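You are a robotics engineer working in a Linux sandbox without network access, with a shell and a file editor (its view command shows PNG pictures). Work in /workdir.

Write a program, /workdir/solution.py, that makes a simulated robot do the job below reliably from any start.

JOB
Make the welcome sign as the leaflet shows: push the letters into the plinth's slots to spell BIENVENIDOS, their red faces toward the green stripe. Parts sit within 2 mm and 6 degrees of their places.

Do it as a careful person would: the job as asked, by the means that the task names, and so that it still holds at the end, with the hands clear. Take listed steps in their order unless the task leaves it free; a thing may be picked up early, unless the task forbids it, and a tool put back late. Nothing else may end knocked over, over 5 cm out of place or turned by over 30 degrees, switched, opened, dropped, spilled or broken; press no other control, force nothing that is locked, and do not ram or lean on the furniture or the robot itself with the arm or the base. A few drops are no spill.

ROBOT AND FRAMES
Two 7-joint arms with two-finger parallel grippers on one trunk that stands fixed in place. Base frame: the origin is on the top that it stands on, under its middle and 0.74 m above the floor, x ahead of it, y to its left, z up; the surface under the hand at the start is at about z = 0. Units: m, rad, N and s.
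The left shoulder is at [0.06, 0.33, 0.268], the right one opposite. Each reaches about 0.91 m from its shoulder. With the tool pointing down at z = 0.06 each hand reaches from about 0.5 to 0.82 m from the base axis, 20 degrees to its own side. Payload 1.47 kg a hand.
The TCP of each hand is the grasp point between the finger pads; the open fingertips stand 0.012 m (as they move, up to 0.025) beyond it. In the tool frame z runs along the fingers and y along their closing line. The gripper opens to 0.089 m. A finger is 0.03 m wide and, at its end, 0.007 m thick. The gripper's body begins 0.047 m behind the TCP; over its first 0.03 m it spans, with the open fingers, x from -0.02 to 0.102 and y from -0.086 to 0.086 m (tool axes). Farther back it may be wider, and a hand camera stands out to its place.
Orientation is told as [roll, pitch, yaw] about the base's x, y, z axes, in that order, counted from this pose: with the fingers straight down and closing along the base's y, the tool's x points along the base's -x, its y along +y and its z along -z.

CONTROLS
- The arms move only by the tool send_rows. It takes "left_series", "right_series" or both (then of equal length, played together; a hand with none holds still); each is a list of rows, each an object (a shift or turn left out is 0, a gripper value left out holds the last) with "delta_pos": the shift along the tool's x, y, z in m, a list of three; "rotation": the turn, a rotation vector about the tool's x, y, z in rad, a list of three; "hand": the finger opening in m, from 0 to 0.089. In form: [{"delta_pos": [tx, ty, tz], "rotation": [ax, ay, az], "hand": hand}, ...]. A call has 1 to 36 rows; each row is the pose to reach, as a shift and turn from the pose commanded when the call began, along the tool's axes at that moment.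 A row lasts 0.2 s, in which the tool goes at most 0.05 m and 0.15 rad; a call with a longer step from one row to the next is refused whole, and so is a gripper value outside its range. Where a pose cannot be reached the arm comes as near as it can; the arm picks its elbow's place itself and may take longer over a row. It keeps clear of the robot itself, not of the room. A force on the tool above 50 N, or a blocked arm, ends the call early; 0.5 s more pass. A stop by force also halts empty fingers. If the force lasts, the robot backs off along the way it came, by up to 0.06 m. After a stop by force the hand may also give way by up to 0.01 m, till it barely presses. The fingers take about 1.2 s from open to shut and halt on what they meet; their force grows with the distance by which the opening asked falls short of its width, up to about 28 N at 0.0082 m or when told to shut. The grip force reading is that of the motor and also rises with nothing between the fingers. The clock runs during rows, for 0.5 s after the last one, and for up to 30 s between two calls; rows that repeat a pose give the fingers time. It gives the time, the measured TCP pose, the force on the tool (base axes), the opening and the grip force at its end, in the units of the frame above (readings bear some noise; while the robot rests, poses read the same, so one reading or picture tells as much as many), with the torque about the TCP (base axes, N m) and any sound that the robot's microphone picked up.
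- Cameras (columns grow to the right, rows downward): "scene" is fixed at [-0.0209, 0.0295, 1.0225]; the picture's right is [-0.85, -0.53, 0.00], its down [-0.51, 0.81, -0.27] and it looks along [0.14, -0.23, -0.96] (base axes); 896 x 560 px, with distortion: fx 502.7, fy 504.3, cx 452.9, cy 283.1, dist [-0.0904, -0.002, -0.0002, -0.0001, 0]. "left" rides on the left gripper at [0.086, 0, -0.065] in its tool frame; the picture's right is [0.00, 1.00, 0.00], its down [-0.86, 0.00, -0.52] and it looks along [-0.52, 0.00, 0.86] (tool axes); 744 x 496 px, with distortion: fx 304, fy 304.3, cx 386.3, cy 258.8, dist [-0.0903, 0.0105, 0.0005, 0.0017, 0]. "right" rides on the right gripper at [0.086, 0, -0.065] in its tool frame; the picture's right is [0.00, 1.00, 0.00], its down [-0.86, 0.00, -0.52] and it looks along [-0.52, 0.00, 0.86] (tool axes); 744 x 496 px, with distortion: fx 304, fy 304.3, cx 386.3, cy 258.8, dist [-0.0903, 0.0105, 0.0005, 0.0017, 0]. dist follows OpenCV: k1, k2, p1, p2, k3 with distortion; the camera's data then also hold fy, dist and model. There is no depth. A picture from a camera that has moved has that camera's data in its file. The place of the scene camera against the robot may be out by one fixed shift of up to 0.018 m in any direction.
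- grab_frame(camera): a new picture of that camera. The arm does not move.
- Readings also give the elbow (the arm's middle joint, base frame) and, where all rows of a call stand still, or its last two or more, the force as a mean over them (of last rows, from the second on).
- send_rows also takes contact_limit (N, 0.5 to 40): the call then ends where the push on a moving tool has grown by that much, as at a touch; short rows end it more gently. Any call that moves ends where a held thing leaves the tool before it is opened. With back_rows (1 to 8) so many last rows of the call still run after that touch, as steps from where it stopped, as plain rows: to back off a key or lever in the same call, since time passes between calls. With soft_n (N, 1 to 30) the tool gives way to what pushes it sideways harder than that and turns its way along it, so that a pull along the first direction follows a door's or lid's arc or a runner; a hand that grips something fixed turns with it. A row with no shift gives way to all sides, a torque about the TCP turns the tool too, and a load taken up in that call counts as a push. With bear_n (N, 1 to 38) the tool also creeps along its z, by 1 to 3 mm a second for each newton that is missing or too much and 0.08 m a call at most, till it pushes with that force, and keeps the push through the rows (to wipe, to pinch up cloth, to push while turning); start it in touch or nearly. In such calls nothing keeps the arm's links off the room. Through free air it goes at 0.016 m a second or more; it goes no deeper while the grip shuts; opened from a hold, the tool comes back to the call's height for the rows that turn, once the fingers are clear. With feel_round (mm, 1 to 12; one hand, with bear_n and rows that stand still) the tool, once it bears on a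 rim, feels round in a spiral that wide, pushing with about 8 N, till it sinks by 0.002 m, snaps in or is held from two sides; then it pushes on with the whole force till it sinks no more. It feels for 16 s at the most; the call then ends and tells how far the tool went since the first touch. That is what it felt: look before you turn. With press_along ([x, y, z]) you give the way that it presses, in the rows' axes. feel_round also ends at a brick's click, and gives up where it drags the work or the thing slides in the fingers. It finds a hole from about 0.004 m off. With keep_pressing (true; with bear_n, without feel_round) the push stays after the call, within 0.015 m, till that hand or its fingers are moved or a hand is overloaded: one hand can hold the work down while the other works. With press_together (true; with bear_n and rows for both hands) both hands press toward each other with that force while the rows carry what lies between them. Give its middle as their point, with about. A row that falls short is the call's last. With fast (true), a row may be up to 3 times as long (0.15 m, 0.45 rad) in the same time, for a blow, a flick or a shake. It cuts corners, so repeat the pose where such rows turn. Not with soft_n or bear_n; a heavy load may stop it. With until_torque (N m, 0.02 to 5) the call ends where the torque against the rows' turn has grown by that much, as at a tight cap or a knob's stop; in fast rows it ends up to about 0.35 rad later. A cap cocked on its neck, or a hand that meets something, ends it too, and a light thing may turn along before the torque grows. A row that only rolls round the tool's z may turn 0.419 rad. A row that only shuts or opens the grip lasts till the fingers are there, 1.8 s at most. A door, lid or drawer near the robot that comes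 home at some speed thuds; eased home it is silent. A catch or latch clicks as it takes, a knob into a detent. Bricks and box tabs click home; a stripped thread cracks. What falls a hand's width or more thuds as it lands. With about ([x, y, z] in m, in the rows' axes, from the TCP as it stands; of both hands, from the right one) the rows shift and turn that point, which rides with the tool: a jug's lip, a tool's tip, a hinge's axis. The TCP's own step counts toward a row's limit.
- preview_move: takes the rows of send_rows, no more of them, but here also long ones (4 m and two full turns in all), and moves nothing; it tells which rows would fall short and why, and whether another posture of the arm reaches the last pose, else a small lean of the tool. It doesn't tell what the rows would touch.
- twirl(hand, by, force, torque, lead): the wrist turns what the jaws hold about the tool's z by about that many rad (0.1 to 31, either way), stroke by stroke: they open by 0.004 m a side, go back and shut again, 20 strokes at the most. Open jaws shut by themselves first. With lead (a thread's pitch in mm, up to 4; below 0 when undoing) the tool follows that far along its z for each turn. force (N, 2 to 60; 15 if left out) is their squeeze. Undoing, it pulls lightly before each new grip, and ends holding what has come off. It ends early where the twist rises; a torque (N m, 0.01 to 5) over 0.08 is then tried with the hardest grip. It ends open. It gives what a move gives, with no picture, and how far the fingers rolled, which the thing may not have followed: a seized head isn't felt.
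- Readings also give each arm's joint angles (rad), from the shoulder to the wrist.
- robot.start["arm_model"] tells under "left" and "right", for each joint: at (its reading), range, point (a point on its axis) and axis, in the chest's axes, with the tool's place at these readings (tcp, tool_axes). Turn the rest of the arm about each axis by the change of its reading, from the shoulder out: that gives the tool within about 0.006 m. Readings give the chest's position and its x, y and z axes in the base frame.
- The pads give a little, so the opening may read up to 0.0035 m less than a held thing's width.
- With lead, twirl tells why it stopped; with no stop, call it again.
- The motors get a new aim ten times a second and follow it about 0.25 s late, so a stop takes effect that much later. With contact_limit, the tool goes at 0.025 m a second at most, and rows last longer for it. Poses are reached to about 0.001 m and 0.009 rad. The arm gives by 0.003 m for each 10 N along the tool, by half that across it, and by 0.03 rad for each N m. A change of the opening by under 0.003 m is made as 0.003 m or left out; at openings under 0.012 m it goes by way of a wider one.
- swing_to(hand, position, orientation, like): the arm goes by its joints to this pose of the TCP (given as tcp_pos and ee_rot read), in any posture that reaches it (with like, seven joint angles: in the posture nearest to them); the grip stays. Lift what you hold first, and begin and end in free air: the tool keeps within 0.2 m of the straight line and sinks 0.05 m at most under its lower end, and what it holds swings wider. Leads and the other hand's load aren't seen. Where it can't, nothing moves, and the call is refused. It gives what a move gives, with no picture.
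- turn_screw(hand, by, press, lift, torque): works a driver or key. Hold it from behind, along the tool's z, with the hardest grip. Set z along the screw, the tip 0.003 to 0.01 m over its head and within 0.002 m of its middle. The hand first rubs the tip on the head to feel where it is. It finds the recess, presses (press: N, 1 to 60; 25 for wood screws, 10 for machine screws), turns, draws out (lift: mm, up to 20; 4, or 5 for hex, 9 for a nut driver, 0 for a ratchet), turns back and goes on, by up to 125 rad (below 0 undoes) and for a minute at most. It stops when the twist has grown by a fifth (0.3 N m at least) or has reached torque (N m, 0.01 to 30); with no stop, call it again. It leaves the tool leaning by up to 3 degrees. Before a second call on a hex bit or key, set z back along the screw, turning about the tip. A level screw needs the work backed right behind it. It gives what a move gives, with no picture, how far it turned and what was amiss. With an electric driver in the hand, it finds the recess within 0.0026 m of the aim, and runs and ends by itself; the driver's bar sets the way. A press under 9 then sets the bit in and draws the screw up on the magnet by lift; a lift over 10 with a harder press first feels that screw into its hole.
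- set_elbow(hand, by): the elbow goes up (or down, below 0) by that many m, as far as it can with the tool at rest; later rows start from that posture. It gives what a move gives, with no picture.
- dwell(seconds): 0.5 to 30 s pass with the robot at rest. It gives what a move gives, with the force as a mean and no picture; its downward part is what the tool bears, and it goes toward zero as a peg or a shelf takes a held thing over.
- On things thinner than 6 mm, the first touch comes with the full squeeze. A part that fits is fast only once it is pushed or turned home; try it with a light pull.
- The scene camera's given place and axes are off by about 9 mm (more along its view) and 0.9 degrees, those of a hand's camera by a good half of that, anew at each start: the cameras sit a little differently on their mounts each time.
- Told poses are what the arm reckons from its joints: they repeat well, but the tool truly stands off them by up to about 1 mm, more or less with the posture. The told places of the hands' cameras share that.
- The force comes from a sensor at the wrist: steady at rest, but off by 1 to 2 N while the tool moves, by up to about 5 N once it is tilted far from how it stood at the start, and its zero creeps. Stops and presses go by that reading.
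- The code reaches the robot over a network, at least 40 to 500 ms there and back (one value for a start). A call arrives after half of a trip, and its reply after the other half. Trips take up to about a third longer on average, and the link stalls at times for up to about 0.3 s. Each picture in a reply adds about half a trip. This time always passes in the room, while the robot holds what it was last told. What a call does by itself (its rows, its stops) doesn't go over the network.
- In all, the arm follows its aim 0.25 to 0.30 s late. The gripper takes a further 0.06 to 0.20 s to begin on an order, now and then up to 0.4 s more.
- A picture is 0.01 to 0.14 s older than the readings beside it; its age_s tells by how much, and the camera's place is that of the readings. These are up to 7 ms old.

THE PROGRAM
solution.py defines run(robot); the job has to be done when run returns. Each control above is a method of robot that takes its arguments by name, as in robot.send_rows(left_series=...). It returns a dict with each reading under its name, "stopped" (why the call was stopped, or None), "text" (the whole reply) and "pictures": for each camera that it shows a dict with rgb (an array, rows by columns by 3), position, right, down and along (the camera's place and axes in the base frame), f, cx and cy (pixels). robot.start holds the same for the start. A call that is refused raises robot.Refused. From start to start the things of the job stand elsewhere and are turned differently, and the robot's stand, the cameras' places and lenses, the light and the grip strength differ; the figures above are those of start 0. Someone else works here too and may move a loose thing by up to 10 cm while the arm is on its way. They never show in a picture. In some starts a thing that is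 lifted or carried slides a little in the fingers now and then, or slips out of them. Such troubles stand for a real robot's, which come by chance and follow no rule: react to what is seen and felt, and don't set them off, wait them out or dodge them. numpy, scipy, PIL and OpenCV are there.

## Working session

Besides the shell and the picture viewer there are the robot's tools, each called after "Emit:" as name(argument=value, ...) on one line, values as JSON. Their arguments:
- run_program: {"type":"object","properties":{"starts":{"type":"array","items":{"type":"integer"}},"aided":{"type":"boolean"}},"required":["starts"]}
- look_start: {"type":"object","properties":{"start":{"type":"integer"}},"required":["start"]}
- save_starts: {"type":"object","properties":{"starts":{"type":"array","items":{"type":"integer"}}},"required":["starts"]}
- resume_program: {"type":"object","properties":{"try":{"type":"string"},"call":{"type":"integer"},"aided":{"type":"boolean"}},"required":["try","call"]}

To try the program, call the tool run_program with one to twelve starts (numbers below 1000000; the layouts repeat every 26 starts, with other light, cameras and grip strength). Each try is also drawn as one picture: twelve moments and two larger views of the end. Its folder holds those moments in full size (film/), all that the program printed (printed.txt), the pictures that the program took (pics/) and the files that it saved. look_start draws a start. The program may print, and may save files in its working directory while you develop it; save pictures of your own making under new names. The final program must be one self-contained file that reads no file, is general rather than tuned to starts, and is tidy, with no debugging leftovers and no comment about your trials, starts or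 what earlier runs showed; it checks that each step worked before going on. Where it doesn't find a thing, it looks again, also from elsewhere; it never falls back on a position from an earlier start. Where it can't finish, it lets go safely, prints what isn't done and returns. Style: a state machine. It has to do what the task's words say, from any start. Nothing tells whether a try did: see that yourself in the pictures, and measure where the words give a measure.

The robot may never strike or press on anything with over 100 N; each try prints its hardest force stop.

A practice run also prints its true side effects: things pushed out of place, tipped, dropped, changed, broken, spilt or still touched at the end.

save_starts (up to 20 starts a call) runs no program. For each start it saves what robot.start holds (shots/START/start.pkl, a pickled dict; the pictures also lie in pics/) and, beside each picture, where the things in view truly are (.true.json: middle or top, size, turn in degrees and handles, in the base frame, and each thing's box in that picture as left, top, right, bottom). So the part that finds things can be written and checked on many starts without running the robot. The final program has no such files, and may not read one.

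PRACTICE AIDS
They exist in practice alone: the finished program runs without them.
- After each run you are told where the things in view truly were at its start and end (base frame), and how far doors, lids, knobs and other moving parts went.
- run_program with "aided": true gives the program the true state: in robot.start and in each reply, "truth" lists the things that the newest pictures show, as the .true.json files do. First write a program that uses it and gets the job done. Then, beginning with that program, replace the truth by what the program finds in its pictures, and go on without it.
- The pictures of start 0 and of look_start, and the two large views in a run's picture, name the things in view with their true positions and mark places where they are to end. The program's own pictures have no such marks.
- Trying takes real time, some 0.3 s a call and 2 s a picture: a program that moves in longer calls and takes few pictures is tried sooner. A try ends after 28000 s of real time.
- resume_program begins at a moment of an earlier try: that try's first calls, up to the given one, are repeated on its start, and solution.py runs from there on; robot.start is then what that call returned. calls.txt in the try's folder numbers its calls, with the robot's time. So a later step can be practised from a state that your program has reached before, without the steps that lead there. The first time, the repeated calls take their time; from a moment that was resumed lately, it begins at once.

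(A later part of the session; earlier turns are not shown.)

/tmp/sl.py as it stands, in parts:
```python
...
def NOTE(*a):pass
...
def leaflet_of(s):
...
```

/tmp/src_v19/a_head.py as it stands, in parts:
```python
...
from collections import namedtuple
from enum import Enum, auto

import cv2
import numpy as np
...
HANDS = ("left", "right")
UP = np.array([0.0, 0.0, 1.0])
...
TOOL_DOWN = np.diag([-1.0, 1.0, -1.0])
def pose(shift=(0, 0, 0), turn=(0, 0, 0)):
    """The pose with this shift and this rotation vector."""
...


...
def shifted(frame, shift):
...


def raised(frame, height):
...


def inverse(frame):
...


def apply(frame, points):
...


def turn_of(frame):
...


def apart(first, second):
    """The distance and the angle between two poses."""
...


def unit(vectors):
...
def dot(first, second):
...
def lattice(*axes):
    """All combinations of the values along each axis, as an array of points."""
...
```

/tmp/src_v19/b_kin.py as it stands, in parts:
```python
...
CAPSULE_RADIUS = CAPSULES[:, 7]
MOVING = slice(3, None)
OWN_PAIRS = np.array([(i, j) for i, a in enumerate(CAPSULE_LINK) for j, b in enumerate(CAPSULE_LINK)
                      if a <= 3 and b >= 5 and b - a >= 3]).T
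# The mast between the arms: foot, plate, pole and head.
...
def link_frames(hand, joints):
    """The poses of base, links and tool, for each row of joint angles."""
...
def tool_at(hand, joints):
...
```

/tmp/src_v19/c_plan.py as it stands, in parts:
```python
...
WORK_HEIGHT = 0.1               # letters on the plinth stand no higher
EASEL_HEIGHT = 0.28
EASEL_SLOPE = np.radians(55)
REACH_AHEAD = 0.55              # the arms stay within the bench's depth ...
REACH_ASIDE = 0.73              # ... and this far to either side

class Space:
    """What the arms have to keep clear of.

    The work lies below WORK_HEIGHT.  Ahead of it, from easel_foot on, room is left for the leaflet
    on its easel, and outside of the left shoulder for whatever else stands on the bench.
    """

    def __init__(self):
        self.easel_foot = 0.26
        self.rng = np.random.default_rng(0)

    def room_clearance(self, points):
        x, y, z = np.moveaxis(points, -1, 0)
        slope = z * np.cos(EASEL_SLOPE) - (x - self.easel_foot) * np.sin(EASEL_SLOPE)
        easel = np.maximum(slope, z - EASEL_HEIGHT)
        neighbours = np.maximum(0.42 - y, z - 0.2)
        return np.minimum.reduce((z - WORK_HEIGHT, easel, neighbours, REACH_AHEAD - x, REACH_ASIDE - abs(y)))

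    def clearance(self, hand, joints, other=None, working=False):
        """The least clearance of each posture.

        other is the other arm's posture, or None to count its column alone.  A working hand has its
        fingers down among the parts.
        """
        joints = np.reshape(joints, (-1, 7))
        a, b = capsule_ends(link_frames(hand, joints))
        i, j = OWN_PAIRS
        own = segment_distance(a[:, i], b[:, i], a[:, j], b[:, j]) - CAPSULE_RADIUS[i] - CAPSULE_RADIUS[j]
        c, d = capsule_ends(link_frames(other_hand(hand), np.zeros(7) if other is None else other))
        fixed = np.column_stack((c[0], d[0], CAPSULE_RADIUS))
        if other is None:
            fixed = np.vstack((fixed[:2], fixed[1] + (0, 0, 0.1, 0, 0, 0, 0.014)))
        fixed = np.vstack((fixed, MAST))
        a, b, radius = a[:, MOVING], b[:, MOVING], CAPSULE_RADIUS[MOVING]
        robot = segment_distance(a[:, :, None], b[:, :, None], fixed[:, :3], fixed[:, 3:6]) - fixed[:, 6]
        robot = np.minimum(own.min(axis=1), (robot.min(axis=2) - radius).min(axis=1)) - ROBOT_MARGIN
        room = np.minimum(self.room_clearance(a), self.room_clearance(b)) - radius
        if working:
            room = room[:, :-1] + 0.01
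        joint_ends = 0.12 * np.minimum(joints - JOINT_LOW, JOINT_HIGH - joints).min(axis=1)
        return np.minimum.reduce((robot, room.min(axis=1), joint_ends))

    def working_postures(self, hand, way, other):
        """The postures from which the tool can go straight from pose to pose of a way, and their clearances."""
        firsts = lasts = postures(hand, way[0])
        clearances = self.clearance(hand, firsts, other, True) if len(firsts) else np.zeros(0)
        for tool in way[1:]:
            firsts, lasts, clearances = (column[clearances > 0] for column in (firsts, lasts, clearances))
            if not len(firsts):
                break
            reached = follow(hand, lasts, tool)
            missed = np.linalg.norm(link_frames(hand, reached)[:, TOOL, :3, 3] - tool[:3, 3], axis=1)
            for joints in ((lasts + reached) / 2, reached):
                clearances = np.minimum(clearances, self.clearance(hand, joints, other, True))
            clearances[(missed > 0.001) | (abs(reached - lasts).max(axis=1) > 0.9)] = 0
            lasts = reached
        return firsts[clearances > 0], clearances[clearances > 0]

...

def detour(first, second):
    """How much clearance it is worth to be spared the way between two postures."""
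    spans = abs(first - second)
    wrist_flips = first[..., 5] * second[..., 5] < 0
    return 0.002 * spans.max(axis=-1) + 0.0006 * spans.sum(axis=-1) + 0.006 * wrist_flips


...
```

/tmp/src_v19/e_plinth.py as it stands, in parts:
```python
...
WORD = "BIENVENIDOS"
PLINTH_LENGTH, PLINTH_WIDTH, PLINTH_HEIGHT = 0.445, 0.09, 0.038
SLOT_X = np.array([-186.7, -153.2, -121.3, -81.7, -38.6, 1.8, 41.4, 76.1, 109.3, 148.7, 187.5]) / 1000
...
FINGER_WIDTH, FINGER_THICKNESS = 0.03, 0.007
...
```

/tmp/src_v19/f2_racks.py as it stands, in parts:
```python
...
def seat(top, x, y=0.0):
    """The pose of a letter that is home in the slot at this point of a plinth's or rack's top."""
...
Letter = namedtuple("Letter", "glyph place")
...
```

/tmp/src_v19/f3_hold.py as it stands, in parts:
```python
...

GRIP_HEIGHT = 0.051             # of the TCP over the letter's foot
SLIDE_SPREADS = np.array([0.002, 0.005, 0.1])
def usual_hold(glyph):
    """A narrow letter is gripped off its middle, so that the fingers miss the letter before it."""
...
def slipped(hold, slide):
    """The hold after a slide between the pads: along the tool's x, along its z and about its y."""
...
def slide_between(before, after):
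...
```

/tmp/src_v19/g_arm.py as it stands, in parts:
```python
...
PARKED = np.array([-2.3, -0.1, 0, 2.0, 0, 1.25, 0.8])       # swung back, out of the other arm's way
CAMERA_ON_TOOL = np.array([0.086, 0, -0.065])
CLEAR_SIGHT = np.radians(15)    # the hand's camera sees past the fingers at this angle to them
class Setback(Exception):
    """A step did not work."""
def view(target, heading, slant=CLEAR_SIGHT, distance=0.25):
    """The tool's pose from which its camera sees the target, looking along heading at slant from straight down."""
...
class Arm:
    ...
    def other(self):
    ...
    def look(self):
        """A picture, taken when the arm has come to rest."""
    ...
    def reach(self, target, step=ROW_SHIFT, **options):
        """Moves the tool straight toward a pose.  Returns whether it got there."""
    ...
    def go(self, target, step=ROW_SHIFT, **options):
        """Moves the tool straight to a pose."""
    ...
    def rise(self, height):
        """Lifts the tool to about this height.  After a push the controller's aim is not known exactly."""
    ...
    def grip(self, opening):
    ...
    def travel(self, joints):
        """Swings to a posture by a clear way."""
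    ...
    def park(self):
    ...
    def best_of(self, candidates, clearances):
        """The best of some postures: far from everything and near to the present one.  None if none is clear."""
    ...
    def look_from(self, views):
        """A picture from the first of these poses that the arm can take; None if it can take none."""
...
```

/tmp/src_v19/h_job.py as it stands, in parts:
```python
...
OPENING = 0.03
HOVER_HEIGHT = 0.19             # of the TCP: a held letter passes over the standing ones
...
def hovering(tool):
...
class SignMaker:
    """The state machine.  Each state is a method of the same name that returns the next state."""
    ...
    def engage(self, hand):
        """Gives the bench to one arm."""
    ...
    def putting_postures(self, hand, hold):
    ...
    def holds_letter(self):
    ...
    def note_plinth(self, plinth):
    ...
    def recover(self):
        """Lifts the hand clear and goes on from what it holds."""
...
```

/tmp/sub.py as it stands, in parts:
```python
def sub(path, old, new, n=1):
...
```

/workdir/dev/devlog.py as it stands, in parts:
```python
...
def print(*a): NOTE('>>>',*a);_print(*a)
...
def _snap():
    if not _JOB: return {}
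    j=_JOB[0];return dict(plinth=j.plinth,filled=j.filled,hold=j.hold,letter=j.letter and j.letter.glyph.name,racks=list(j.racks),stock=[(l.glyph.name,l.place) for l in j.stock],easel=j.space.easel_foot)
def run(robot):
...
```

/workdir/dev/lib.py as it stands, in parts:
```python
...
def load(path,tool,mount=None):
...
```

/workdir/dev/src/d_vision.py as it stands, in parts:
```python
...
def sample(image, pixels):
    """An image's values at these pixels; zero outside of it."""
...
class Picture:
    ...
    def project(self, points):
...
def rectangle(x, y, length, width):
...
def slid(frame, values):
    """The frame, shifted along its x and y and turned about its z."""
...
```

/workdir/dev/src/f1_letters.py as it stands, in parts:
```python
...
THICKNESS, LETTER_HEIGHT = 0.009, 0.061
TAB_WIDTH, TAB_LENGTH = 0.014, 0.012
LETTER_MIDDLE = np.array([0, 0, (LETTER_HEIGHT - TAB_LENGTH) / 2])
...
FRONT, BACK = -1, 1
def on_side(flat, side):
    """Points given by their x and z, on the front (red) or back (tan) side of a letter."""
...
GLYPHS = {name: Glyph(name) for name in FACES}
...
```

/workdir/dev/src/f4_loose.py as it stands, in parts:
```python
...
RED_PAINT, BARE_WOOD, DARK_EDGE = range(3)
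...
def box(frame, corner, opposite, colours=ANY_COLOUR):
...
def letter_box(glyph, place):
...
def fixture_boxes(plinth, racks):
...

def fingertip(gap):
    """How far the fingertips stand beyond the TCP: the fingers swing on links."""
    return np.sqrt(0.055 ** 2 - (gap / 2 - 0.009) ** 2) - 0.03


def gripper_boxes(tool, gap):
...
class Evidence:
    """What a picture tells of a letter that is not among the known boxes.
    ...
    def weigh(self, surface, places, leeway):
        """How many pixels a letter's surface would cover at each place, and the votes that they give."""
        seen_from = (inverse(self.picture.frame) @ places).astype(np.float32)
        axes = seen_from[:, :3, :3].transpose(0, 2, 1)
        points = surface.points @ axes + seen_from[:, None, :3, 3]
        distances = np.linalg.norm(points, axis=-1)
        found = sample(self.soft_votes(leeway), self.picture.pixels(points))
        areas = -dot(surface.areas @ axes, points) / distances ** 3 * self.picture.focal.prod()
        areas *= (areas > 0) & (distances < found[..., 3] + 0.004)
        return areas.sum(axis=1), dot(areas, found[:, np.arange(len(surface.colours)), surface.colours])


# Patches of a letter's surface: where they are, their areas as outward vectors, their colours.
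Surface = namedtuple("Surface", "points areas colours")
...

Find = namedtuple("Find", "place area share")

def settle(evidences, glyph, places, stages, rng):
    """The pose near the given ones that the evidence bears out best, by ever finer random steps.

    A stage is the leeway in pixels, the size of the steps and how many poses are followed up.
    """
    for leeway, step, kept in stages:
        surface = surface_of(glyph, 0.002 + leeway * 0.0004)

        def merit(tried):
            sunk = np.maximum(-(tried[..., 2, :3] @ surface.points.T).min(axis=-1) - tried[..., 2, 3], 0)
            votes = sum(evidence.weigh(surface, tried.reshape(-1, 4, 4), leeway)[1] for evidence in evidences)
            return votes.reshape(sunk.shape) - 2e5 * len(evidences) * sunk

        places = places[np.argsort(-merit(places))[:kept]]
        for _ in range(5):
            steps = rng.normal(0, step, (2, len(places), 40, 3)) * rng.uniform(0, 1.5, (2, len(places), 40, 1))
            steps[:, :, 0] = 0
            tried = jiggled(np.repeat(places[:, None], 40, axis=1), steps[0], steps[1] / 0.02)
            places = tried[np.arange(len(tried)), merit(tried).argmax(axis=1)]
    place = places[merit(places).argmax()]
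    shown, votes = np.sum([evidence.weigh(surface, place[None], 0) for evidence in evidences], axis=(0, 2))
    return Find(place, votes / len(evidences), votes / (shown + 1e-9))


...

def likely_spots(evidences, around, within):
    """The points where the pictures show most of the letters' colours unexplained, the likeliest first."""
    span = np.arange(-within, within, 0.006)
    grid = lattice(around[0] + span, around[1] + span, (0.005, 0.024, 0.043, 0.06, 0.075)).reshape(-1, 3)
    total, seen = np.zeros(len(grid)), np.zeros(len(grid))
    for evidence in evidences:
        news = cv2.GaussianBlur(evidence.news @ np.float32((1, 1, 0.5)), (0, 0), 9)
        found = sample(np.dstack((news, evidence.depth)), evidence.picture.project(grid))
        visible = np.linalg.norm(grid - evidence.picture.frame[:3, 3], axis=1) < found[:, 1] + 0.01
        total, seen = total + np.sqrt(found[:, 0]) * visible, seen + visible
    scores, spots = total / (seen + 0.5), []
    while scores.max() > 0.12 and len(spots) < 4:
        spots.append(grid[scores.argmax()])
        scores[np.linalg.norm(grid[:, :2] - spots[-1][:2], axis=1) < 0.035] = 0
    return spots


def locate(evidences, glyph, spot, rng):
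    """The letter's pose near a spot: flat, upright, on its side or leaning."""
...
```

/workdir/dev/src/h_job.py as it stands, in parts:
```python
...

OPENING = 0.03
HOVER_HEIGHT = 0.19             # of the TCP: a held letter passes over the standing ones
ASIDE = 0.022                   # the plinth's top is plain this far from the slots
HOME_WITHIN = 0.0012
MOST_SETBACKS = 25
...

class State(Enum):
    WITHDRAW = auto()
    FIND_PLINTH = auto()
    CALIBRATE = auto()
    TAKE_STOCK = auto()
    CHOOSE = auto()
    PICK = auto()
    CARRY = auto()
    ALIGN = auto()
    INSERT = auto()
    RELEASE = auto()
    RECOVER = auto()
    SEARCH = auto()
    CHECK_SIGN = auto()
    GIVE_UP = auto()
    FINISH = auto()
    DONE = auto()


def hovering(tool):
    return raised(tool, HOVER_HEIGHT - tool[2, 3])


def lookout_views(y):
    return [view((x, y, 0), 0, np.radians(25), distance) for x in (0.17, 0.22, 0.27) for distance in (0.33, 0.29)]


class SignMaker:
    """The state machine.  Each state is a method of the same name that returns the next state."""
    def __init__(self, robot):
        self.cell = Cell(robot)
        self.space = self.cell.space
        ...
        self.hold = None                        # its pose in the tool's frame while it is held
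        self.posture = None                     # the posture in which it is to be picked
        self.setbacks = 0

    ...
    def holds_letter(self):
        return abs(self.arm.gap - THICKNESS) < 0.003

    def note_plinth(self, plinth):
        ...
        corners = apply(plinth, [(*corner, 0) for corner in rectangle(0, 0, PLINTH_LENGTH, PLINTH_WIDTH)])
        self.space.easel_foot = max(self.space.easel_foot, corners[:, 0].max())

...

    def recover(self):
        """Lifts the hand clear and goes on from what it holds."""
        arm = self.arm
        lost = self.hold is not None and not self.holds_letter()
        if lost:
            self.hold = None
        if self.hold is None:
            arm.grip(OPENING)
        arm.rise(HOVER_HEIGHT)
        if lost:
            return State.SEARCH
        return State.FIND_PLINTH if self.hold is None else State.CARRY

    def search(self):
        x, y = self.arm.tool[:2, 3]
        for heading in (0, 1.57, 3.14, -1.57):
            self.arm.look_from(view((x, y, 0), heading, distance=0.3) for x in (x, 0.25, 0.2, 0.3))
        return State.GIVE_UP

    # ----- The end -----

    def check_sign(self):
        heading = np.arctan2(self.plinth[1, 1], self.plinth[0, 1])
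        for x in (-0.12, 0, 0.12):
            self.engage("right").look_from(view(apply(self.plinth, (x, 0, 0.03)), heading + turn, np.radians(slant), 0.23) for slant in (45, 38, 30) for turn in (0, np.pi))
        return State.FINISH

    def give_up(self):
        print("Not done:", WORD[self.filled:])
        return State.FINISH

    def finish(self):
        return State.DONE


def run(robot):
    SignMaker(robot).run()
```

View /workdir/dev/m1.png

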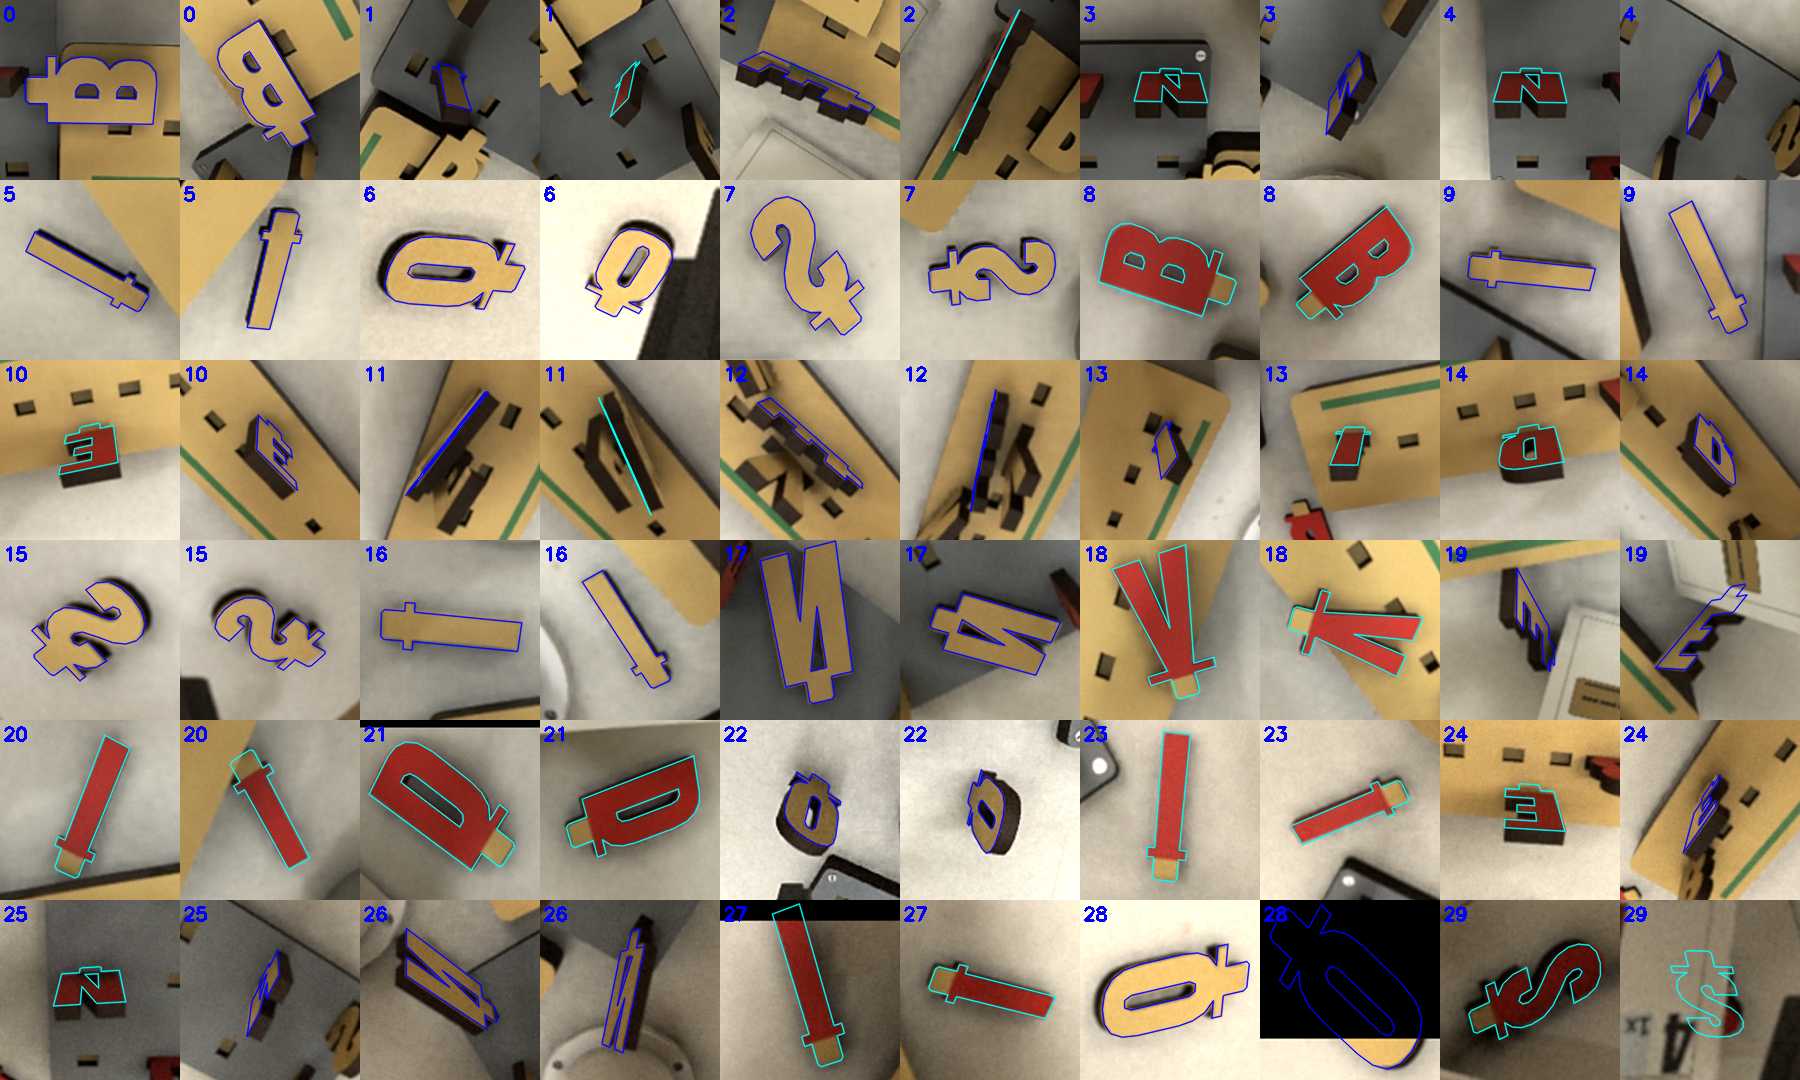

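```bash
cd /workdir; cat > /tmp/t42.py <<'E'
exec(open('/workdir/dev/lib.py').read())
L={}
for s in range(26):
    T={}
    for f in glob.glob(f'/workdir/shots/{s}/**/*.true.json',recursive=True):
        d=json.load(open(f));d=d if isinstance(d,list) else d.get('things',d)
        for t in d:
            if t['name'] not in T or t.get('centre',[0,9])[1]<T[t['name']].get('centre',[0,9])[1]: T[t['name']]=t
    pl=[t for n,t in T.items() if 'plinth' in n and 'centre' in t];lf=[t for n,t in T.items() if 'leaflet' in n and t['centre'][1]<0.3]
    if not pl or not lf: print(s,'?',list(T)[:6]);continue
    pl,lf=pl[0],lf[0]
    P=pose((*pl['centre'][:2],0.038),np.radians(pl['yaw'])*UP);F=pose((*lf['centre'][:2],0),np.radians(lf['yaw'])*UP)@pose((0,-0.0965,0))
    c=apply(P,[(*c,0) for c in rectangle(0,0,PLINTH_LENGTH,PLINTH_WIDTH)]);f=apply(F,[(-.21,0,0),(.21,0,0)])
    gap=-apply(inverse(F),c)[:,1]
    print(s,pl['centre'][:2],pl['yaw'],'| leaflet',lf['centre'][:2],lf['yaw'],'dx %.3f'%(f[:,0].min()-c[:,0].max()),'gaps',np.sort(gap)[:2].round(3));L[s]=(P,F)
pickle.dump(L,open('/tmp/layouts.pkl','wb'))
E
python3 /tmp/t42.py
```

```text
0 [0.244, -0.181] -106.0 | leaflet [0.504, -0.119] -97.0 dx 0.034 gaps [0.075 0.144]
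1 [0.241, -0.189] -81.0 | leaflet [0.465, -0.161] -99.0 dx 0.017 gaps [0.009 0.094]
2 [0.301, -0.275] 91.0 | leaflet [0.508, -0.168] -92.0 dx 0.054 gaps [0.05  0.073]
3 [0.26, -0.15] 81.0 | leaflet [0.48, -0.135] -85.0 dx 0.026 gaps [0.026 0.114]
4 [0.233, -0.121] 108.0 | leaflet [0.505, -0.089] -85.0 dx 0.046 gaps [0.083 0.171]
5 [0.217, -0.172] -80.0 | leaflet [0.512, -0.183] -87.0 dx 0.105 gaps [0.126 0.18 ]
6 [0.222, -0.182] -93.0 | leaflet [0.437, -0.174] -100.0 dx 0.027 gaps [0.042 0.096]
7 [0.233, -0.206] -78.0 | leaflet [0.482, -0.258] -95.0 dx 0.044 gaps [0.048 0.134]
8 [0.216, -0.208] 93.0 | leaflet [0.433, -0.077] -95.0 dx 0.046 gaps [0.033 0.095]
9 [0.226, -0.156] -89.0 | leaflet [0.497, -0.144] -94.0 dx 0.111 gaps [0.109 0.148]
10 [0.217, -0.147] 99.0 | leaflet [0.469, -0.11] -106.0 dx 0.022 gaps [0.001 0.082]
11 ? []
12 [0.202, -0.181] -81.0 | leaflet [0.482, -0.124] -82.0 dx 0.076 gaps [0.14  0.148]
13 [0.203, -0.192] -86.0 | leaflet [0.469, -0.221] -97.0 dx 0.084 gaps [0.084 0.169]
14 [0.24, -0.145] 82.0 | leaflet [0.505, -0.124] -84.0 dx 0.072 gaps [0.072 0.159]
15 [0.206, -0.207] 89.0 | leaflet [0.409, -0.225] -98.0 dx 0.029 gaps [0.035 0.089]
16 [0.248, -0.181] -100.0 | leaflet [0.487, -0.097] -94.0 dx 0.045 gaps [0.068 0.115]
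17 [0.221, -0.197] -90.0 | leaflet [0.417, -0.258] -90.0 dx 0.054 gaps [0.054 0.054]
18 [0.194, -0.206] -92.0 | leaflet [0.385, -0.054] -94.0 dx 0.027 gaps [0.031 0.046]
19 [0.211, -0.135] -96.0 | leaflet [0.494, -0.095] -90.0 dx 0.118 gaps [0.118 0.165]
20 [0.233, -0.187] -89.0 | leaflet [0.482, -0.108] -85.0 dx 0.086 gaps [0.098 0.129]
21 [0.219, -0.164] -90.0 | leaflet [0.489, -0.161] -99.0 dx 0.097 gaps [0.09 0.16]
22 [0.222, -0.167] -93.0 | leaflet [0.446, -0.179] -87.0 dx 0.060 gaps [0.059 0.105]
23 [0.222, -0.179] -89.0 | leaflet [0.442, -0.128] -94.0 dx 0.060 gaps [0.055 0.094]
24 [0.21, -0.197] -94.0 | leaflet [0.486, -0.247] -83.0 dx 0.094 gaps [0.085 0.17 ]
25 [0.255, -0.112] -77.0 | leaflet [0.5, -0.138] -86.0 dx 0.040 gaps [0.067 0.136]
```

```bash
cd /workdir/dev; python3 - <<'E'
exec(open('/tmp/sub.py').read())
# --- Space
sub('c_plan.py','''EASEL_HEIGHT = 0.28
EASEL_SLOPE = np.radians(55)
''','''HOVER_HEIGHT = 0.19             # of the TCP: a held letter passes over the standing ones
LEAFLET_WIDTH, LEAFLET_LENGTH, LEAFLET_SLOPE = 0.42, 0.31, np.radians(60)
''')
sub('c_plan.py','''class Space:
    """What the arms have to keep clear of.

    The work lies below WORK_HEIGHT.  Ahead of it, from easel_foot on, room is left for the leaflet
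    on its easel, and outside of the left shoulder for whatever else stands on the bench.
    """

    def __init__(self):
        self.easel_foot = 0.26
        self.rng = np.random.default_rng(0)

    def room_clearance(self, points):
        x, y, z = np.moveaxis(points, -1, 0)
        slope = z * np.cos(EASEL_SLOPE) - (x - self.easel_foot) * np.sin(EASEL_SLOPE)
        easel = np.maximum(slope, z - EASEL_HEIGHT)
''','''# The leaflet's easel: the pose of the middle of its foot, with x along it and y away from the robot.
Easel = namedtuple("Easel", "foot half_width")


class Space:
    """What the arms have to keep clear of.

    The work lies below WORK_HEIGHT.  Until the leaflet has been found, room is left for it all along
    the far side of the work, and outside of the left shoulder for whatever else stands on the bench.
    """

    def __init__(self):
        self.far_side = 0.26
        self.leaflet = None
        self.rng = np.random.default_rng(0)

    @property
    def easel(self):
        return self.leaflet or Easel(pose((self.far_side + 0.015, 0, 0), -np.pi / 2 * UP), 2.0)

    def room_clearance(self, points):
        x, y, z = np.moveaxis(points, -1, 0)
        foot, half_width = self.easel
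        along, behind, _ = np.moveaxis(apply(inverse(foot), points), -1, 0)
        sin, cos = np.sin(LEAFLET_SLOPE), np.cos(LEAFLET_SLOPE)
        easel = np.maximum.reduce((z * cos - behind * sin, z - LEAFLET_LENGTH * sin, abs(along) - half_width))
''')
sub('c_plan.py','''other=None, working=False):''','''other=None, lowered=0):''')
sub('c_plan.py','''column alone.  A working hand has its
        fingers down among the parts.''','''column alone.  lowered tells how many
        of the hand's capsules may be down among the parts.''')
sub('c_plan.py','''        if working:
            room = room[:, :-1] + 0.01''','''        if lowered:
            room = room[:, :-lowered] + 0.01''')
sub('c_plan.py','''def working_postures(self, hand, way, other):''','''def working_postures(self, hand, way, other, lowered=FINGERS):''')
sub('c_plan.py','other, True)','other, lowered)',2)
sub('c_plan.py','self.easel_foot','self.far_side',2)
sub('c_plan.py','''def detour(first''','''def hovering(tool):
    return raised(tool, HOVER_HEIGHT - tool[2, 3])


def backed(tool, distance):
    return tool @ pose(-distance * UP)


def detour(first''')
sub('b_kin.py','MOVING = slice(3, None)\n','MOVING = slice(3, None)\nFINGERS, WHOLE_HAND = 1, 4       # how many of the last capsules they are\n')
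sub('h_job.py','HOVER_HEIGHT = 0.19             # of the TCP: a held letter passes over the standing ones\n','')
sub('h_job.py','''def hovering(tool):
    return raised(tool, HOVER_HEIGHT - tool[2, 3])


''','')
sub('h_job.py','self.space.easel_foot = max(self.space.easel_foot,','self.space.far_side = max(self.space.far_side,')
sub('/workdir/dev/devlog.py','easel=j.space.easel_foot','easel=j.space.far_side,leaflet=j.space.leaflet and tuple(j.space.leaflet),place=j.letter and j.letter.place')

sub('f4_loose.py','''def fingertip(gap):''','''def easel_box(easel):
    face = easel.foot @ pose(turn=(LEAFLET_SLOPE, 0, 0))
    return box(face, (-easel.half_width, -0.005, -0.1), (easel.half_width, LEAFLET_LENGTH, 0.003))


def fingertip(gap):''')
sub('f4_loose.py','''# Patches of a letter's''','''def find_leaflet(evidences, guess):
    """The easel on whose face the pictures agree about the leaflet's red print; None if they do not."""
    face = lattice(np.arange(-0.45, 0.45, 0.004), np.arange(0.02, LEAFLET_LENGTH, 0.004), [0]).reshape(-1, 3)
    face = apply(pose(turn=(LEAFLET_SLOPE, 0, 0)), face)
    inks = [cv2.GaussianBlur(evidence.news[..., RED_PAINT], (0, 0), 1.5) for evidence in evidences]

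    def agreement(foot):
        points = apply(foot, face)
        ink = np.array([sample(image, evidence.picture.project(points)) for image, evidence in zip(inks, evidences)])
        return (ink.sum(axis=0) ** 2 - (ink ** 2).sum(axis=0)) / 2

    foot = guess
    for step, shifts, turns in ((0.008, 14, 10), (0.002, 4, 4)):
        tried = lattice([0], np.arange(-shifts, shifts + 1) * step, np.arange(-turns, turns + 1) * step * 5)
        foot = max((slid(foot, values) for values in tried.reshape(-1, 3)), key=lambda at: agreement(at).sum())
    printed = np.sort(face[agreement(foot) > 0.5, 0])
    NOTE("leaflet", len(printed), printed[[3, -4]] if len(printed) > 8 else None)
    if len(printed) < 80 or printed[-4] - printed[3] > LEAFLET_WIDTH:
        return None
    first, last = printed[[3, -4]]
    return Easel(slid(foot, ((first + last) / 2, 0, 0)), LEAFLET_WIDTH - (last - first) / 2 - 0.005)


# Patches of a letter's''')
sub('f4_loose.py','''        """How many pixels a letter's surface would cover at each place, and the votes that they give."""''','''        """How many pixels each patch of a letter's surface would cover at each place, and their votes."""''')
sub('f4_loose.py','''        return areas.sum(axis=1), dot(areas, found[:, np.arange(len(surface.colours)), surface.colours])''','''        return areas, found[:, np.arange(len(surface.colours)), surface.colours]''')
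sub('f4_loose.py','''sum(evidence.weigh(surface, tried.reshape(-1, 4, 4), leeway)[1] for''','''sum(dot(*evidence.weigh(surface, tried.reshape(-1, 4, 4), leeway)) for''')
sub('f4_loose.py','''    shown, votes = np.sum([evidence.weigh(surface, place[None], 0) for evidence in evidences], axis=(0, 2))
    return Find(place, votes / len(evidences), votes / (shown + 1e-9))''','''    areas, votes = np.concatenate([evidence.weigh(surface, place[None], 0) for evidence in evidences], axis=2)[:, 0]
    return Find(place, areas @ votes / len(evidences), areas[votes < -0.5].sum() / (areas.sum() + 1e-9))''')
sub('f4_loose.py','''Find = namedtuple("Find", "place area share")''','''# A letter's pose, the votes for it in each picture, and the share of its surface that the pictures deny.
Find = namedtuple("Find", "place votes denied")''')
E
cat > src/f5_grasps.py <<'E'
# ---------------------------------------------------------------------------------------------
# Gripping a loose letter, handing it over and laying it down
# ---------------------------------------------------------------------------------------------

WIDEST = 0.089
STAND_OFF = 0.12                # how far a hand stands back from a hand-over
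LEAST_ROOM = 0.0037
MOST_LEAN = np.radians(48)

# The letter's pose in the tool's frame, the finger opening before and in the grip, the way in, and how good it is.
Grasp = namedtuple("Grasp", "hold opening width way worth")


def box_distance(points, boxes):
    """How far each point is from the nearest box; below zero inside of one."""
    least = np.full(points.shape[:-1], np.inf)
    for frame, half, _ in boxes:
        beyond = abs(apply(inverse(frame), points)) - half
        outside = np.linalg.norm(np.maximum(beyond, 0), axis=-1)
        least = np.minimum(least, outside + np.minimum(beyond.max(axis=-1), 0))
    return least


def hull_points(boxes):
    """Points on the faces of some boxes."""
    points = []
    for frame, half, _ in boxes:
        grid = lattice(*(np.linspace(-1, 1, int(size / 0.005) + 2) for size in half))
        points.append(apply(frame, grid[abs(grid).max(axis=-1) == 1] * half))
    return np.vstack(points)


def frame_with(origin, y, z):
    result = pose(origin)
    result[:3, :3] = np.column_stack((np.cross(y, z), y, z))
    return result


def pinches(glyph):
    """Where a letter can be pinched: the axis, the middle and the width, in its own frame."""
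    shoulders = glyph.loops[0][glyph.loops[0][:, 1] > 0.04, 0]
    return ([(0, 0.003 * UP, 2 * glyph.half_width), (0, 0.052 * UP, np.ptp(shoulders)),
             (2, LETTER_MIDDLE, LETTER_HEIGHT + TAB_LENGTH)]
            + [(1, height * UP, THICKNESS) for height in (0.008, 0.03, 0.053)])


def pinching_tools(place, axis, middle, width):
    """Poses of the tool that pinch a letter there from above, each with how firm its bite is."""
    closing, middle, tip = place[:3, axis], apply(place, middle), fingertip(width)
    down = unit(closing * closing[2] - UP)
    shifts, depths = (-0.011, -0.006, 0, 0.006, 0.011), (0.002, 0.0035, 0.007, 0.014)
    for sense, lean, shift, depth in product((1, -1), np.radians(np.arange(-45, 46, 15)), shifts, depths):
        tool = frame_with(middle, sense * closing, down) @ pose(turn=(0, lean, 0)) @ pose((shift, 0, -tip))
        tool = shifted(tool, down * (depth + shift * np.sin(lean) - FINGER_WIDTH / 2 * abs(np.sin(lean))))
        x, _, z = apply(inverse(tool), middle)
        bite = min(FINGER_WIDTH / 2 - abs(x), tip - z)
        if bite > 0.0005:
            yield tool, 0.8 * min(bite, 0.006) - 0.1 * abs(x)


def clear_grasps(glyph, place, boxes):
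    """The grasps of a loose letter with which the gripper misses the bench and the boxes."""
    usual = place @ inverse(usual_hold(glyph))
    groups = [(width, pinching_tools(place, axis, middle, width)) for axis, middle, width in pinches(glyph)]
    groups.append((THICKNESS, [(usual @ pose((-ahead, 0, 0)), 0.006 - ahead / 4) for ahead in (0, 0.004)]))
    boxes = [near for near in boxes if box_distance(apply(place, LETTER_MIDDLE), [near]) < 0.2]
    for width, tools in groups:
        openings = [min(width + 2 * play, WIDEST) for play in (0.006, 0.003)]
        shut, *opened = (hull_points(gripper_boxes(np.eye(4), gap)) for gap in [width] + openings)

        def room(tool, points):
            points = apply(raised(tool, 0.003), points)
            return points[:, 2].min() if points[:, 2].min() < LEAST_ROOM else box_distance(points, boxes).min()

        for tool, firmness in tools:
            hold, lean = inverse(tool) @ place, np.arccos(np.clip(-tool[2, 2], -1, 1))
            too_deep = apply(hold, on_side(glyph.rim, 0))[:, 2].min() < -0.028
            if lean > MOST_LEAN or too_deep or room(tool, shut) < LEAST_ROOM:
                continue
            for opening, points in zip(openings, opened):
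                spare = room(tool, points)
                if spare > LEAST_ROOM:
                    worth = firmness + (opening - width) / 4 + min(spare, 0.008) / 2 - 0.004 * lean
                    yield Grasp(hold, opening, width, unit(tool[:3, 1] * tool[2, 1] - UP), worth)
                    break


def is_usual(hold, glyph):
    """Whether a letter that is held so can go into the plinth."""
    distance, angle = apart(inverse(hold), inverse(usual_hold(glyph)))
    return distance < 0.016 and angle < 0.2


def can_hand_over(hold, glyph):
    """Whether the hand's camera sees a face of a letter that is held so, and the other hand can take it as usual."""
    eye = apply(inverse(hold), CAMERA_ON_TOOL) - LETTER_MIDDLE
    if abs(hold[1, 0]) < 0.95 or abs(unit(eye)[1]) < 0.4 or apply(inverse(hold), 0.024 * UP)[2] > 0.02:
        return False
    giver = gripper_boxes(inverse(hold), 2 * glyph.half_width)
    taker = hull_points(gripper_boxes(inverse(usual_hold(glyph)), OPENING))
    return box_distance(taker, giver).min() > 0.004 and box_distance(taker, giver[-3:]).min() > 0.025


def meeting_places(giver, hold):
    """Poses of a held letter between the arms, at which each hand leans toward it from its own side."""
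    giving, taking = hold[2, :3], -UP
    own = frame_with((0, 0, 0), unit(giving - taking), unit(giving + taking))
    toward = frame_with((0, 0, 0), (0, 1 if giver == "right" else -1, 0), -UP)
    for height, pitch, yaw, x in product((0.22, 0.27), (0, -0.35), (0, 0.4, -0.4), (0.25, 0.21, 0.29)):
        yield pose((x, 0, height), (0, pitch, yaw)) @ toward @ inverse(own)


def laying_tools(glyph, hold, width, boxes):
    """Poses of the tool that set a held letter on a free part of the bench, as flat as the hand can lean."""
    pointing = hold[2, :3]
    flat = np.array([0, np.copysign(1, pointing[1]), 0])
    turn = unit(np.cross(pointing, flat)) * min(np.arccos(min(pointing @ flat, 1)), np.pi / 4)
    down = apply(pose(turn=turn), pointing)
    tool = inverse(frame_with((0, 0, 0), unit(np.cross(down, (1, 0.1, 0.1))), -down)) @ inverse(hold)
    letter = apply(tool @ hold, [on_side(glyph.rim, side) for side in (FRONT, BACK)]).reshape(-1, 3)
    points = np.vstack((letter, hull_points(gripper_boxes(tool, min(width + 0.016, WIDEST)))))
    centring = pose(-np.append(letter.mean(axis=0)[:2], points[:, 2].min()))
    spots = lattice(np.arange(0.15, 0.39, 0.02), np.arange(-0.24, 0.27, 0.02), [0]).reshape(-1, 3)
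    free = np.minimum(box_distance(spots, boxes), 0.1) - 0.1 * np.linalg.norm(spots - (0.27, 0, 0), axis=1)
    for spot, yaw in product(spots[np.argsort(-free)[:24:3]], np.radians(np.arange(0, 360, 45))):
        placing = pose(spot, yaw * UP) @ centring
        if box_distance(apply(placing, points), boxes).min() > 0.012:
            yield placing @ tool


E
python3 - <<'E'
exec(open('/tmp/sub.py').read())
sub('a_head.py','from enum import Enum, auto\n','from enum import Enum, auto\nfrom itertools import product\n')
sub('h_job.py','OPENING = 0.03\n','')
sub('f3_hold.py','GRIP_HEIGHT = 0.051 ','OPENING = 0.03\nGRIP_HEIGHT = 0.051 ')
sub('h_job.py','''    SEARCH = auto()
''','''    FIND_LEAFLET = auto()
    SEARCH = auto()
    GATHER = auto()
    HAND_OVER = auto()
    LAY_DOWN = auto()
''')
sub('h_job.py','''        self.posture = None ''','''        self.loose = False                      # whether it has come to lie somewhere on the bench
        self.posture = None ''')
sub('h_job.py','''        return abs(self.arm.gap - THICKNESS) < 0.003
''','''        return self.arm.gap > THICKNESS - 0.004

    def boxes(self, leaflet=True):
        """What is known to stand on the bench."""
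        placed = [Letter(GLYPHS[name], seat(self.plinth, x)) for name, x in zip(WORD[:self.filled], SLOT_X)]
        return (fixture_boxes(self.plinth, self.racks) + [letter_box(*letter) for letter in self.stock + placed]
                + [easel_box(self.space.easel)] * leaflet)

    def let_go(self):
        """Notes that the letter is no longer held and has to be looked for under the hand."""
        self.letter = self.letter._replace(place=self.arm.tool @ self.hold)
        self.hold, self.loose = None, True

    def part_hands(self):
        """Takes the idle hand away from a hand-over."""
        idle = self.arm.other
        if apart(idle.tool, self.arm.tool)[0] < STAND_OFF:
            idle.grip(max(idle.gap + 0.016, OPENING))
            idle.go(backed(idle.aim, STAND_OFF))
            idle.grip(OPENING)
        idle.park()
''')
s=open('/workdir/dev/src/h_job.py').read()
a=s.index('    def recover(self):');b=s.index('    # ----- The end')
s=s[:a]+'''    def recover(self):
        """Brings the hands clear and goes on from what the working one holds."""
        arm = self.arm
        if self.hold is not None and not self.holds_letter():
            self.let_go()
        if self.hold is None:
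            arm.grip(min(max(arm.gap + 0.006, OPENING), WIDEST))
        self.part_hands()
        arm.rise(HOVER_HEIGHT)
        if self.hold is not None:
            return State.CARRY if is_usual(self.hold, self.letter.glyph) else State.LAY_DOWN
        arm.grip(OPENING)
        return State.FIND_LEAFLET if self.loose else State.FIND_PLINTH

    def find_leaflet(self):
        """Finds where the leaflet truly stands, so that the hands may search and work beside it."""
        if self.space.leaflet is None:
            ahead = np.array([self.space.far_side + 0.17, self.plinth[1, 3], 0.15])
            evidences = []
            for heading in np.radians((30, 0, -30))[::1 if self.arm.tool[1, 3] < ahead[1] else -1]:
                picture = self.arm.look_from(view(ahead, heading + aside, np.radians(slant), distance) for slant, aside, distance
                                             in product((50, 40, 30), (0, -0.15, 0.15), (0.3, 0.34, 0.26)))
                if picture:
                    evidences.append(Evidence(picture, self.boxes(leaflet=False), OPENING))
            if len(evidences) > 1:
                self.space.leaflet = find_leaflet(evidences, pose((ahead[0] - 0.08, ahead[1], 0), -np.pi / 2 * UP))
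        return State.SEARCH

    def look_around(self, spot, count, slant, distance):
        """The evidence of so many pictures of a spot, each from another side."""
        evidences = []
        for hand in (self.arm.hand, self.arm.other.hand):
            arm = self.engage(hand)
            heading = np.arctan2(-arm.tool[1, 0], -arm.tool[0, 0])
            for turn in np.arange(count) * 2 * np.pi / count:
                picture = arm.look_from(
                    view(spot, heading + turn + aside, slant + lean, distance + more) for more, lean, aside
                    in product((0, 0.05), (0, -0.2, 0.2), (0, -0.4, 0.4, -0.8, 0.8)))
                if picture:
                    evidences.append(Evidence(picture, self.boxes(), OPENING))
            if len(evidences) > 1:
                break
        return evidences

    def search(self):
        """Looks for the loose letter where it was last known to be, then all over the bench."""
        glyph, last = self.letter.glyph, apply(self.letter.place, LETTER_MIDDLE) * (1, 1, 0)
        for spot in [last] + sorted(SEARCH_SPOTS, key=lambda other: np.linalg.norm(other - last)):
            evidences = self.look_around(spot, 2, CLEAR_SIGHT, 0.29)
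            for likely in likely_spots(evidences, spot, 0.25):
                found = locate(evidences, glyph, likely, self.space.rng)
                NOTE("rough", likely, apply(found.place, LETTER_MIDDLE), found[1:])
                if found.votes < 40 or found.denied > 0.3:
                    continue
                middle = apply(found.place, LETTER_MIDDLE)
                closer = self.look_around(middle, 3, np.radians(30), 0.22)
                found = locate(closer + evidences, glyph, middle, self.space.rng)
                NOTE("close", len(closer), apply(found.place, LETTER_MIDDLE), found[1:], np.round(found.place[2, :3], 2))
                if found.votes > 100 and found.denied < 0.15:
                    self.letter = Letter(glyph, found.place)
                    return State.GATHER
        print(f"The {glyph.name} is nowhere to be seen.")
        return State.GIVE_UP

    def plan_gathering(self):
        """The best grasp of the loose letter, with the arm, its posture and the state that follows."""
        glyph, place = self.letter
        puts = {hand: len(self.putting_postures(hand, usual_hold(glyph))[0]) > 0 for hand in HANDS}
        options = []
        for grasp in clear_grasps(glyph, place, self.boxes()):
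            usual, passable = is_usual(grasp.hold, glyph), can_hand_over(grasp.hold, glyph)
            for arm in self.cell.arms.values():
                if usual and puts[arm.hand]:
                    bonus, onward = 0.02, State.CARRY
                elif passable and puts[arm.other.hand]:
                    bonus, onward = 0.01, State.HAND_OVER
                else:
                    bonus, onward = 0, State.LAY_DOWN
                options.append((grasp.worth + bonus - 0.002 * apart(place, link_frames(arm.hand, PARKED)[0, 0])[0], grasp, arm, onward))
        for _, grasp, arm, onward in sorted(options, key=lambda option: -option[0]):
            tool = place @ inverse(grasp.hold)
            near = shifted(tool, -0.03 * grasp.way)
            starts, clearances = self.space.working_postures(arm.hand, (hovering(near), near, tool), PARKED, WHOLE_HAND)
            joints = arm.best_of(starts, clearances - 0.003)
            if joints is not None:
                return grasp, arm, joints, onward
        raise Setback(f"no hand can get at the {glyph.name}")

    def gather(self):
        """Picks the loose letter up, however it lies."""
        grasp, arm, joints, onward = self.plan_gathering()
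        glyph, place = self.letter
        tool = place @ inverse(grasp.hold)
        near = shifted(tool, -0.03 * grasp.way)
        NOTE("gather", arm.hand, onward.name, grasp[1:], apply(inverse(grasp.hold), 0.024 * UP) * 1000, grasp.hold[2, :3])
        self.engage(arm.hand).travel(joints)
        arm.grip(grasp.opening)
        arm.go(near, contact_limit=8)
        arm.reach(tool, 0.004, contact_limit=4)
        if apart(arm.tool, tool)[0] > 0.004:
            raise Setback(f"the fingers do not get round the {glyph.name}")
        arm.grip(0.0)
        if abs(arm.gap - grasp.width) > 0.0045:
            raise Setback(f"the {glyph.name} is not in the fingers")
        self.hold = slipped(grasp.hold, slide_between(grasp.hold, inverse(arm.tool) @ place))
        self.loose = False
        arm.go(near, 0.006)
        arm.go(hovering(near))
        return onward

    def taking_postures(self, place, giver):
        """The idle arm's postures from which it can go in and take a letter from the giver's posture."""
        hand, tool = self.arm.other.hand, place @ inverse(usual_hold(self.letter.glyph))
        starts, clearances = self.space.working_postures(hand, (backed(tool, STAND_OFF), tool), None)
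        return starts, np.minimum(clearances, self.space.clearance(hand, starts, giver)) if len(starts) else clearances

    def plan_meeting(self):
        """The posture in which the working arm holds the letter out to the other one; or None."""
        for place in meeting_places(self.arm.hand, self.hold):
            tool = place @ inverse(self.hold)
            starts, clearances = self.space.working_postures(self.arm.hand, (tool, backed(tool, STAND_OFF)), PARKED, 0)
            joints = self.arm.best_of(starts, clearances - 0.01)
            if joints is not None and (self.taking_postures(place, joints)[1] > 0.012).any():
                return joints
        return None

    def hand_over(self):
        """Holds the letter out by its foot, so that the other hand can take it the usual way."""
        giver, taker, glyph = self.arm, self.arm.other, self.letter.glyph
        joints = self.plan_meeting()
        if joints is None:
            raise Setback("the hands cannot meet")
        giver.travel(joints)
        evidence = Evidence(giver.look(), self.boxes(), giver.gap)
        found = settle([evidence], glyph, np.tile(giver.tool @ self.hold, (12, 1, 1)), HELD_STAGES, self.space.rng)
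        NOTE("held", found[1:], (inverse(giver.tool @ self.hold) @ found.place)[:3, 3] * 1000, np.degrees(turn_of(inverse(giver.tool @ self.hold) @ found.place)), apply(found.place, LETTER_MIDDLE))
        if found.denied > 0.15 or not can_hand_over(inverse(giver.tool) @ found.place, glyph):
            raise Setback(f"the {glyph.name} sits badly in the fingers")
        self.hold, hold = inverse(giver.tool) @ found.place, usual_hold(glyph)
        joints = taker.best_of(*self.taking_postures(found.place, giver.joints))
        if joints is None:
            raise Setback("the hands cannot meet")
        tool = found.place @ inverse(hold)
        taker.travel(joints)
        taker.go(backed(tool, 0.05))
        taker.go(tool, 0.008, contact_limit=5)
        taker.grip(0.0)
        if abs(taker.gap - THICKNESS) > 0.003:
            raise Setback(f"the {taker.hand} hand did not get the {glyph.name}")
        self.arm, self.hold = taker, slipped(hold, slide_between(hold, inverse(taker.tool) @ found.place))
        self.part_hands()
        return State.CARRY

    def set_down(self):
        """Lays the held letter on a free part of the bench."""
        arm = self.arm
        for tool in laying_tools(self.letter.glyph, self.hold, arm.gap, self.boxes()):
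            starts, clearances = self.space.working_postures(arm.hand, (hovering(tool), tool), PARKED, WHOLE_HAND)
            joints = arm.best_of(starts, clearances - 0.008)
            if joints is not None:
                break
        else:
            raise Setback("there is no free place on the bench")
        arm.travel(joints)
        arm.go(raised(tool, 0.035))
        arm.reach(raised(tool, -0.008), 0.003, contact_limit=3)
        arm.go(raised(arm.aim, 0.001))
        arm.grip(min(arm.gap + 0.016, WIDEST))
        self.let_go()
        arm.go(backed(arm.aim, 0.05), 0.01)
        arm.rise(HOVER_HEIGHT)
        arm.grip(OPENING)

    def lay_down(self):
        """Puts down a letter that is held the wrong way, to pick it up afresh."""
        self.set_down()
        return State.FIND_LEAFLET

'''+s[b:]
s=s.replace('''

class State(Enum):''','''SEARCH_SPOTS = lattice((0.12, 0.32), np.arange(-0.6, 0.4, 0.22), [0]).reshape(-1, 3)


class State(Enum):''')
open('/workdir/dev/src/h_job.py','w').write(s)
sub('f4_loose.py','''

def likely_spots''','''HELD_STAGES = ((20, 0.004, 12), (10, 0.002, 8), (4, 0.001, 4), (0, 0.0005, 3), (0, 0.0002, 2))


def likely_spots''')
sub('f4_loose.py','0.002 + leeway * 0.0004','min(0.002 + leeway * 0.0004, 0.005)')
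E
cat > /tmp/fake.py <<'E'
class FakeRobot:
    class Refused(Exception): pass
    def __init__(s):
        s.start={}
        for h in HANDS:
            T=tool_at(h,PARKED);s.start.update({h+'_tcp_pos':T[:3,3],h+'_ee_rot':Rotation.from_matrix(T[:3,:3]@TOOL_DOWN).as_euler('xyz'),h+'_joint angles':PARKED,h+'_finger_gap':0.03})
def job_for(s):
    j=SignMaker(FakeRobot());d=s['es'][0]['job'];j.note_plinth(d['plinth']);j.racks=d['racks'];j.stock=[Letter(GLYPHS[g],p) for g,p in d['stock']];j.filled=min(d['filled'],10)
    j.space.leaflet=Easel(leaflet_of(s),0.215);return j
E
cat > /tmp/t43.py <<'E'
exec(open('/tmp/sl.py').read());exec(open('/tmp/fake.py').read())
R=pickle.load(open('/tmp/R.pkl','rb'))
for k,s in enumerate(S):
    t0=time.process_time();j=job_for(s);g=GLYPHS[s['name']];j.letter=Letter(g,R[k])
    try: gr,arm,q,on=j.plan_gathering()
    except Setback as e: print(k,s['name'],e,apply(R[k],LETTER_MIDDLE).round(3),len(list(clear_grasps(g,R[k],j.boxes()))));continue
    t1=time.process_time();j.arm=arm;j.hold=gr.hold;T=R[k]@inverse(gr.hold);x=''
    if on is State.HAND_OVER: q2=j.plan_meeting();x=None if q2 is None else (tool_at(arm.hand,q2)@gr.hold)[:3,3].round(2)
    if on is State.LAY_DOWN: x=[t[:3,3].round(2) for t in laying_tools(g,gr.hold,gr.width,j.boxes())][:1]
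    print(k,s['name'],arm.hand,on.name,'w %.0f/%.0f'%(gr.width*1000,gr.opening*1000),'lean %.0f'%np.degrees(np.arccos(-T[2,2])),'tip',(apply(inverse(gr.hold),fingertip(gr.width)*UP)*1000).round(0),'cam z %.0f'%(apply(inverse(gr.hold),CAMERA_ON_TOOL)[2]*1000),x,'%.1f+%.1fs'%(t1-t0,time.process_time()-t1),flush=True)
E
python3 /tmp/t43.py
```

```text
Traceback (most recent call last):
  File "/tmp/t43.py", line 5, in <module>
    try: gr,arm,q,on=j.plan_gathering()
                     ~~~~~~~~~~~~~~~~^^
  File "<string>", line 1897, in plan_gathering
  File "<string>", line 64, in apart
  File "<string>", line 58, in turn_of
  File "scipy/spatial/transform/_rotation.pyx", line 1143, in scipy.spatial.transform._rotation.Rotation.from_matrix
ValueError: Non-positive determinant (left-handed or null coordinate frame) in rotation matrix 0: [[-0.9983 -0.0155 -0.0563]
 [-0.056  -0.0174  0.9983]
 [ 0.0165 -0.9997 -0.0165]].
```

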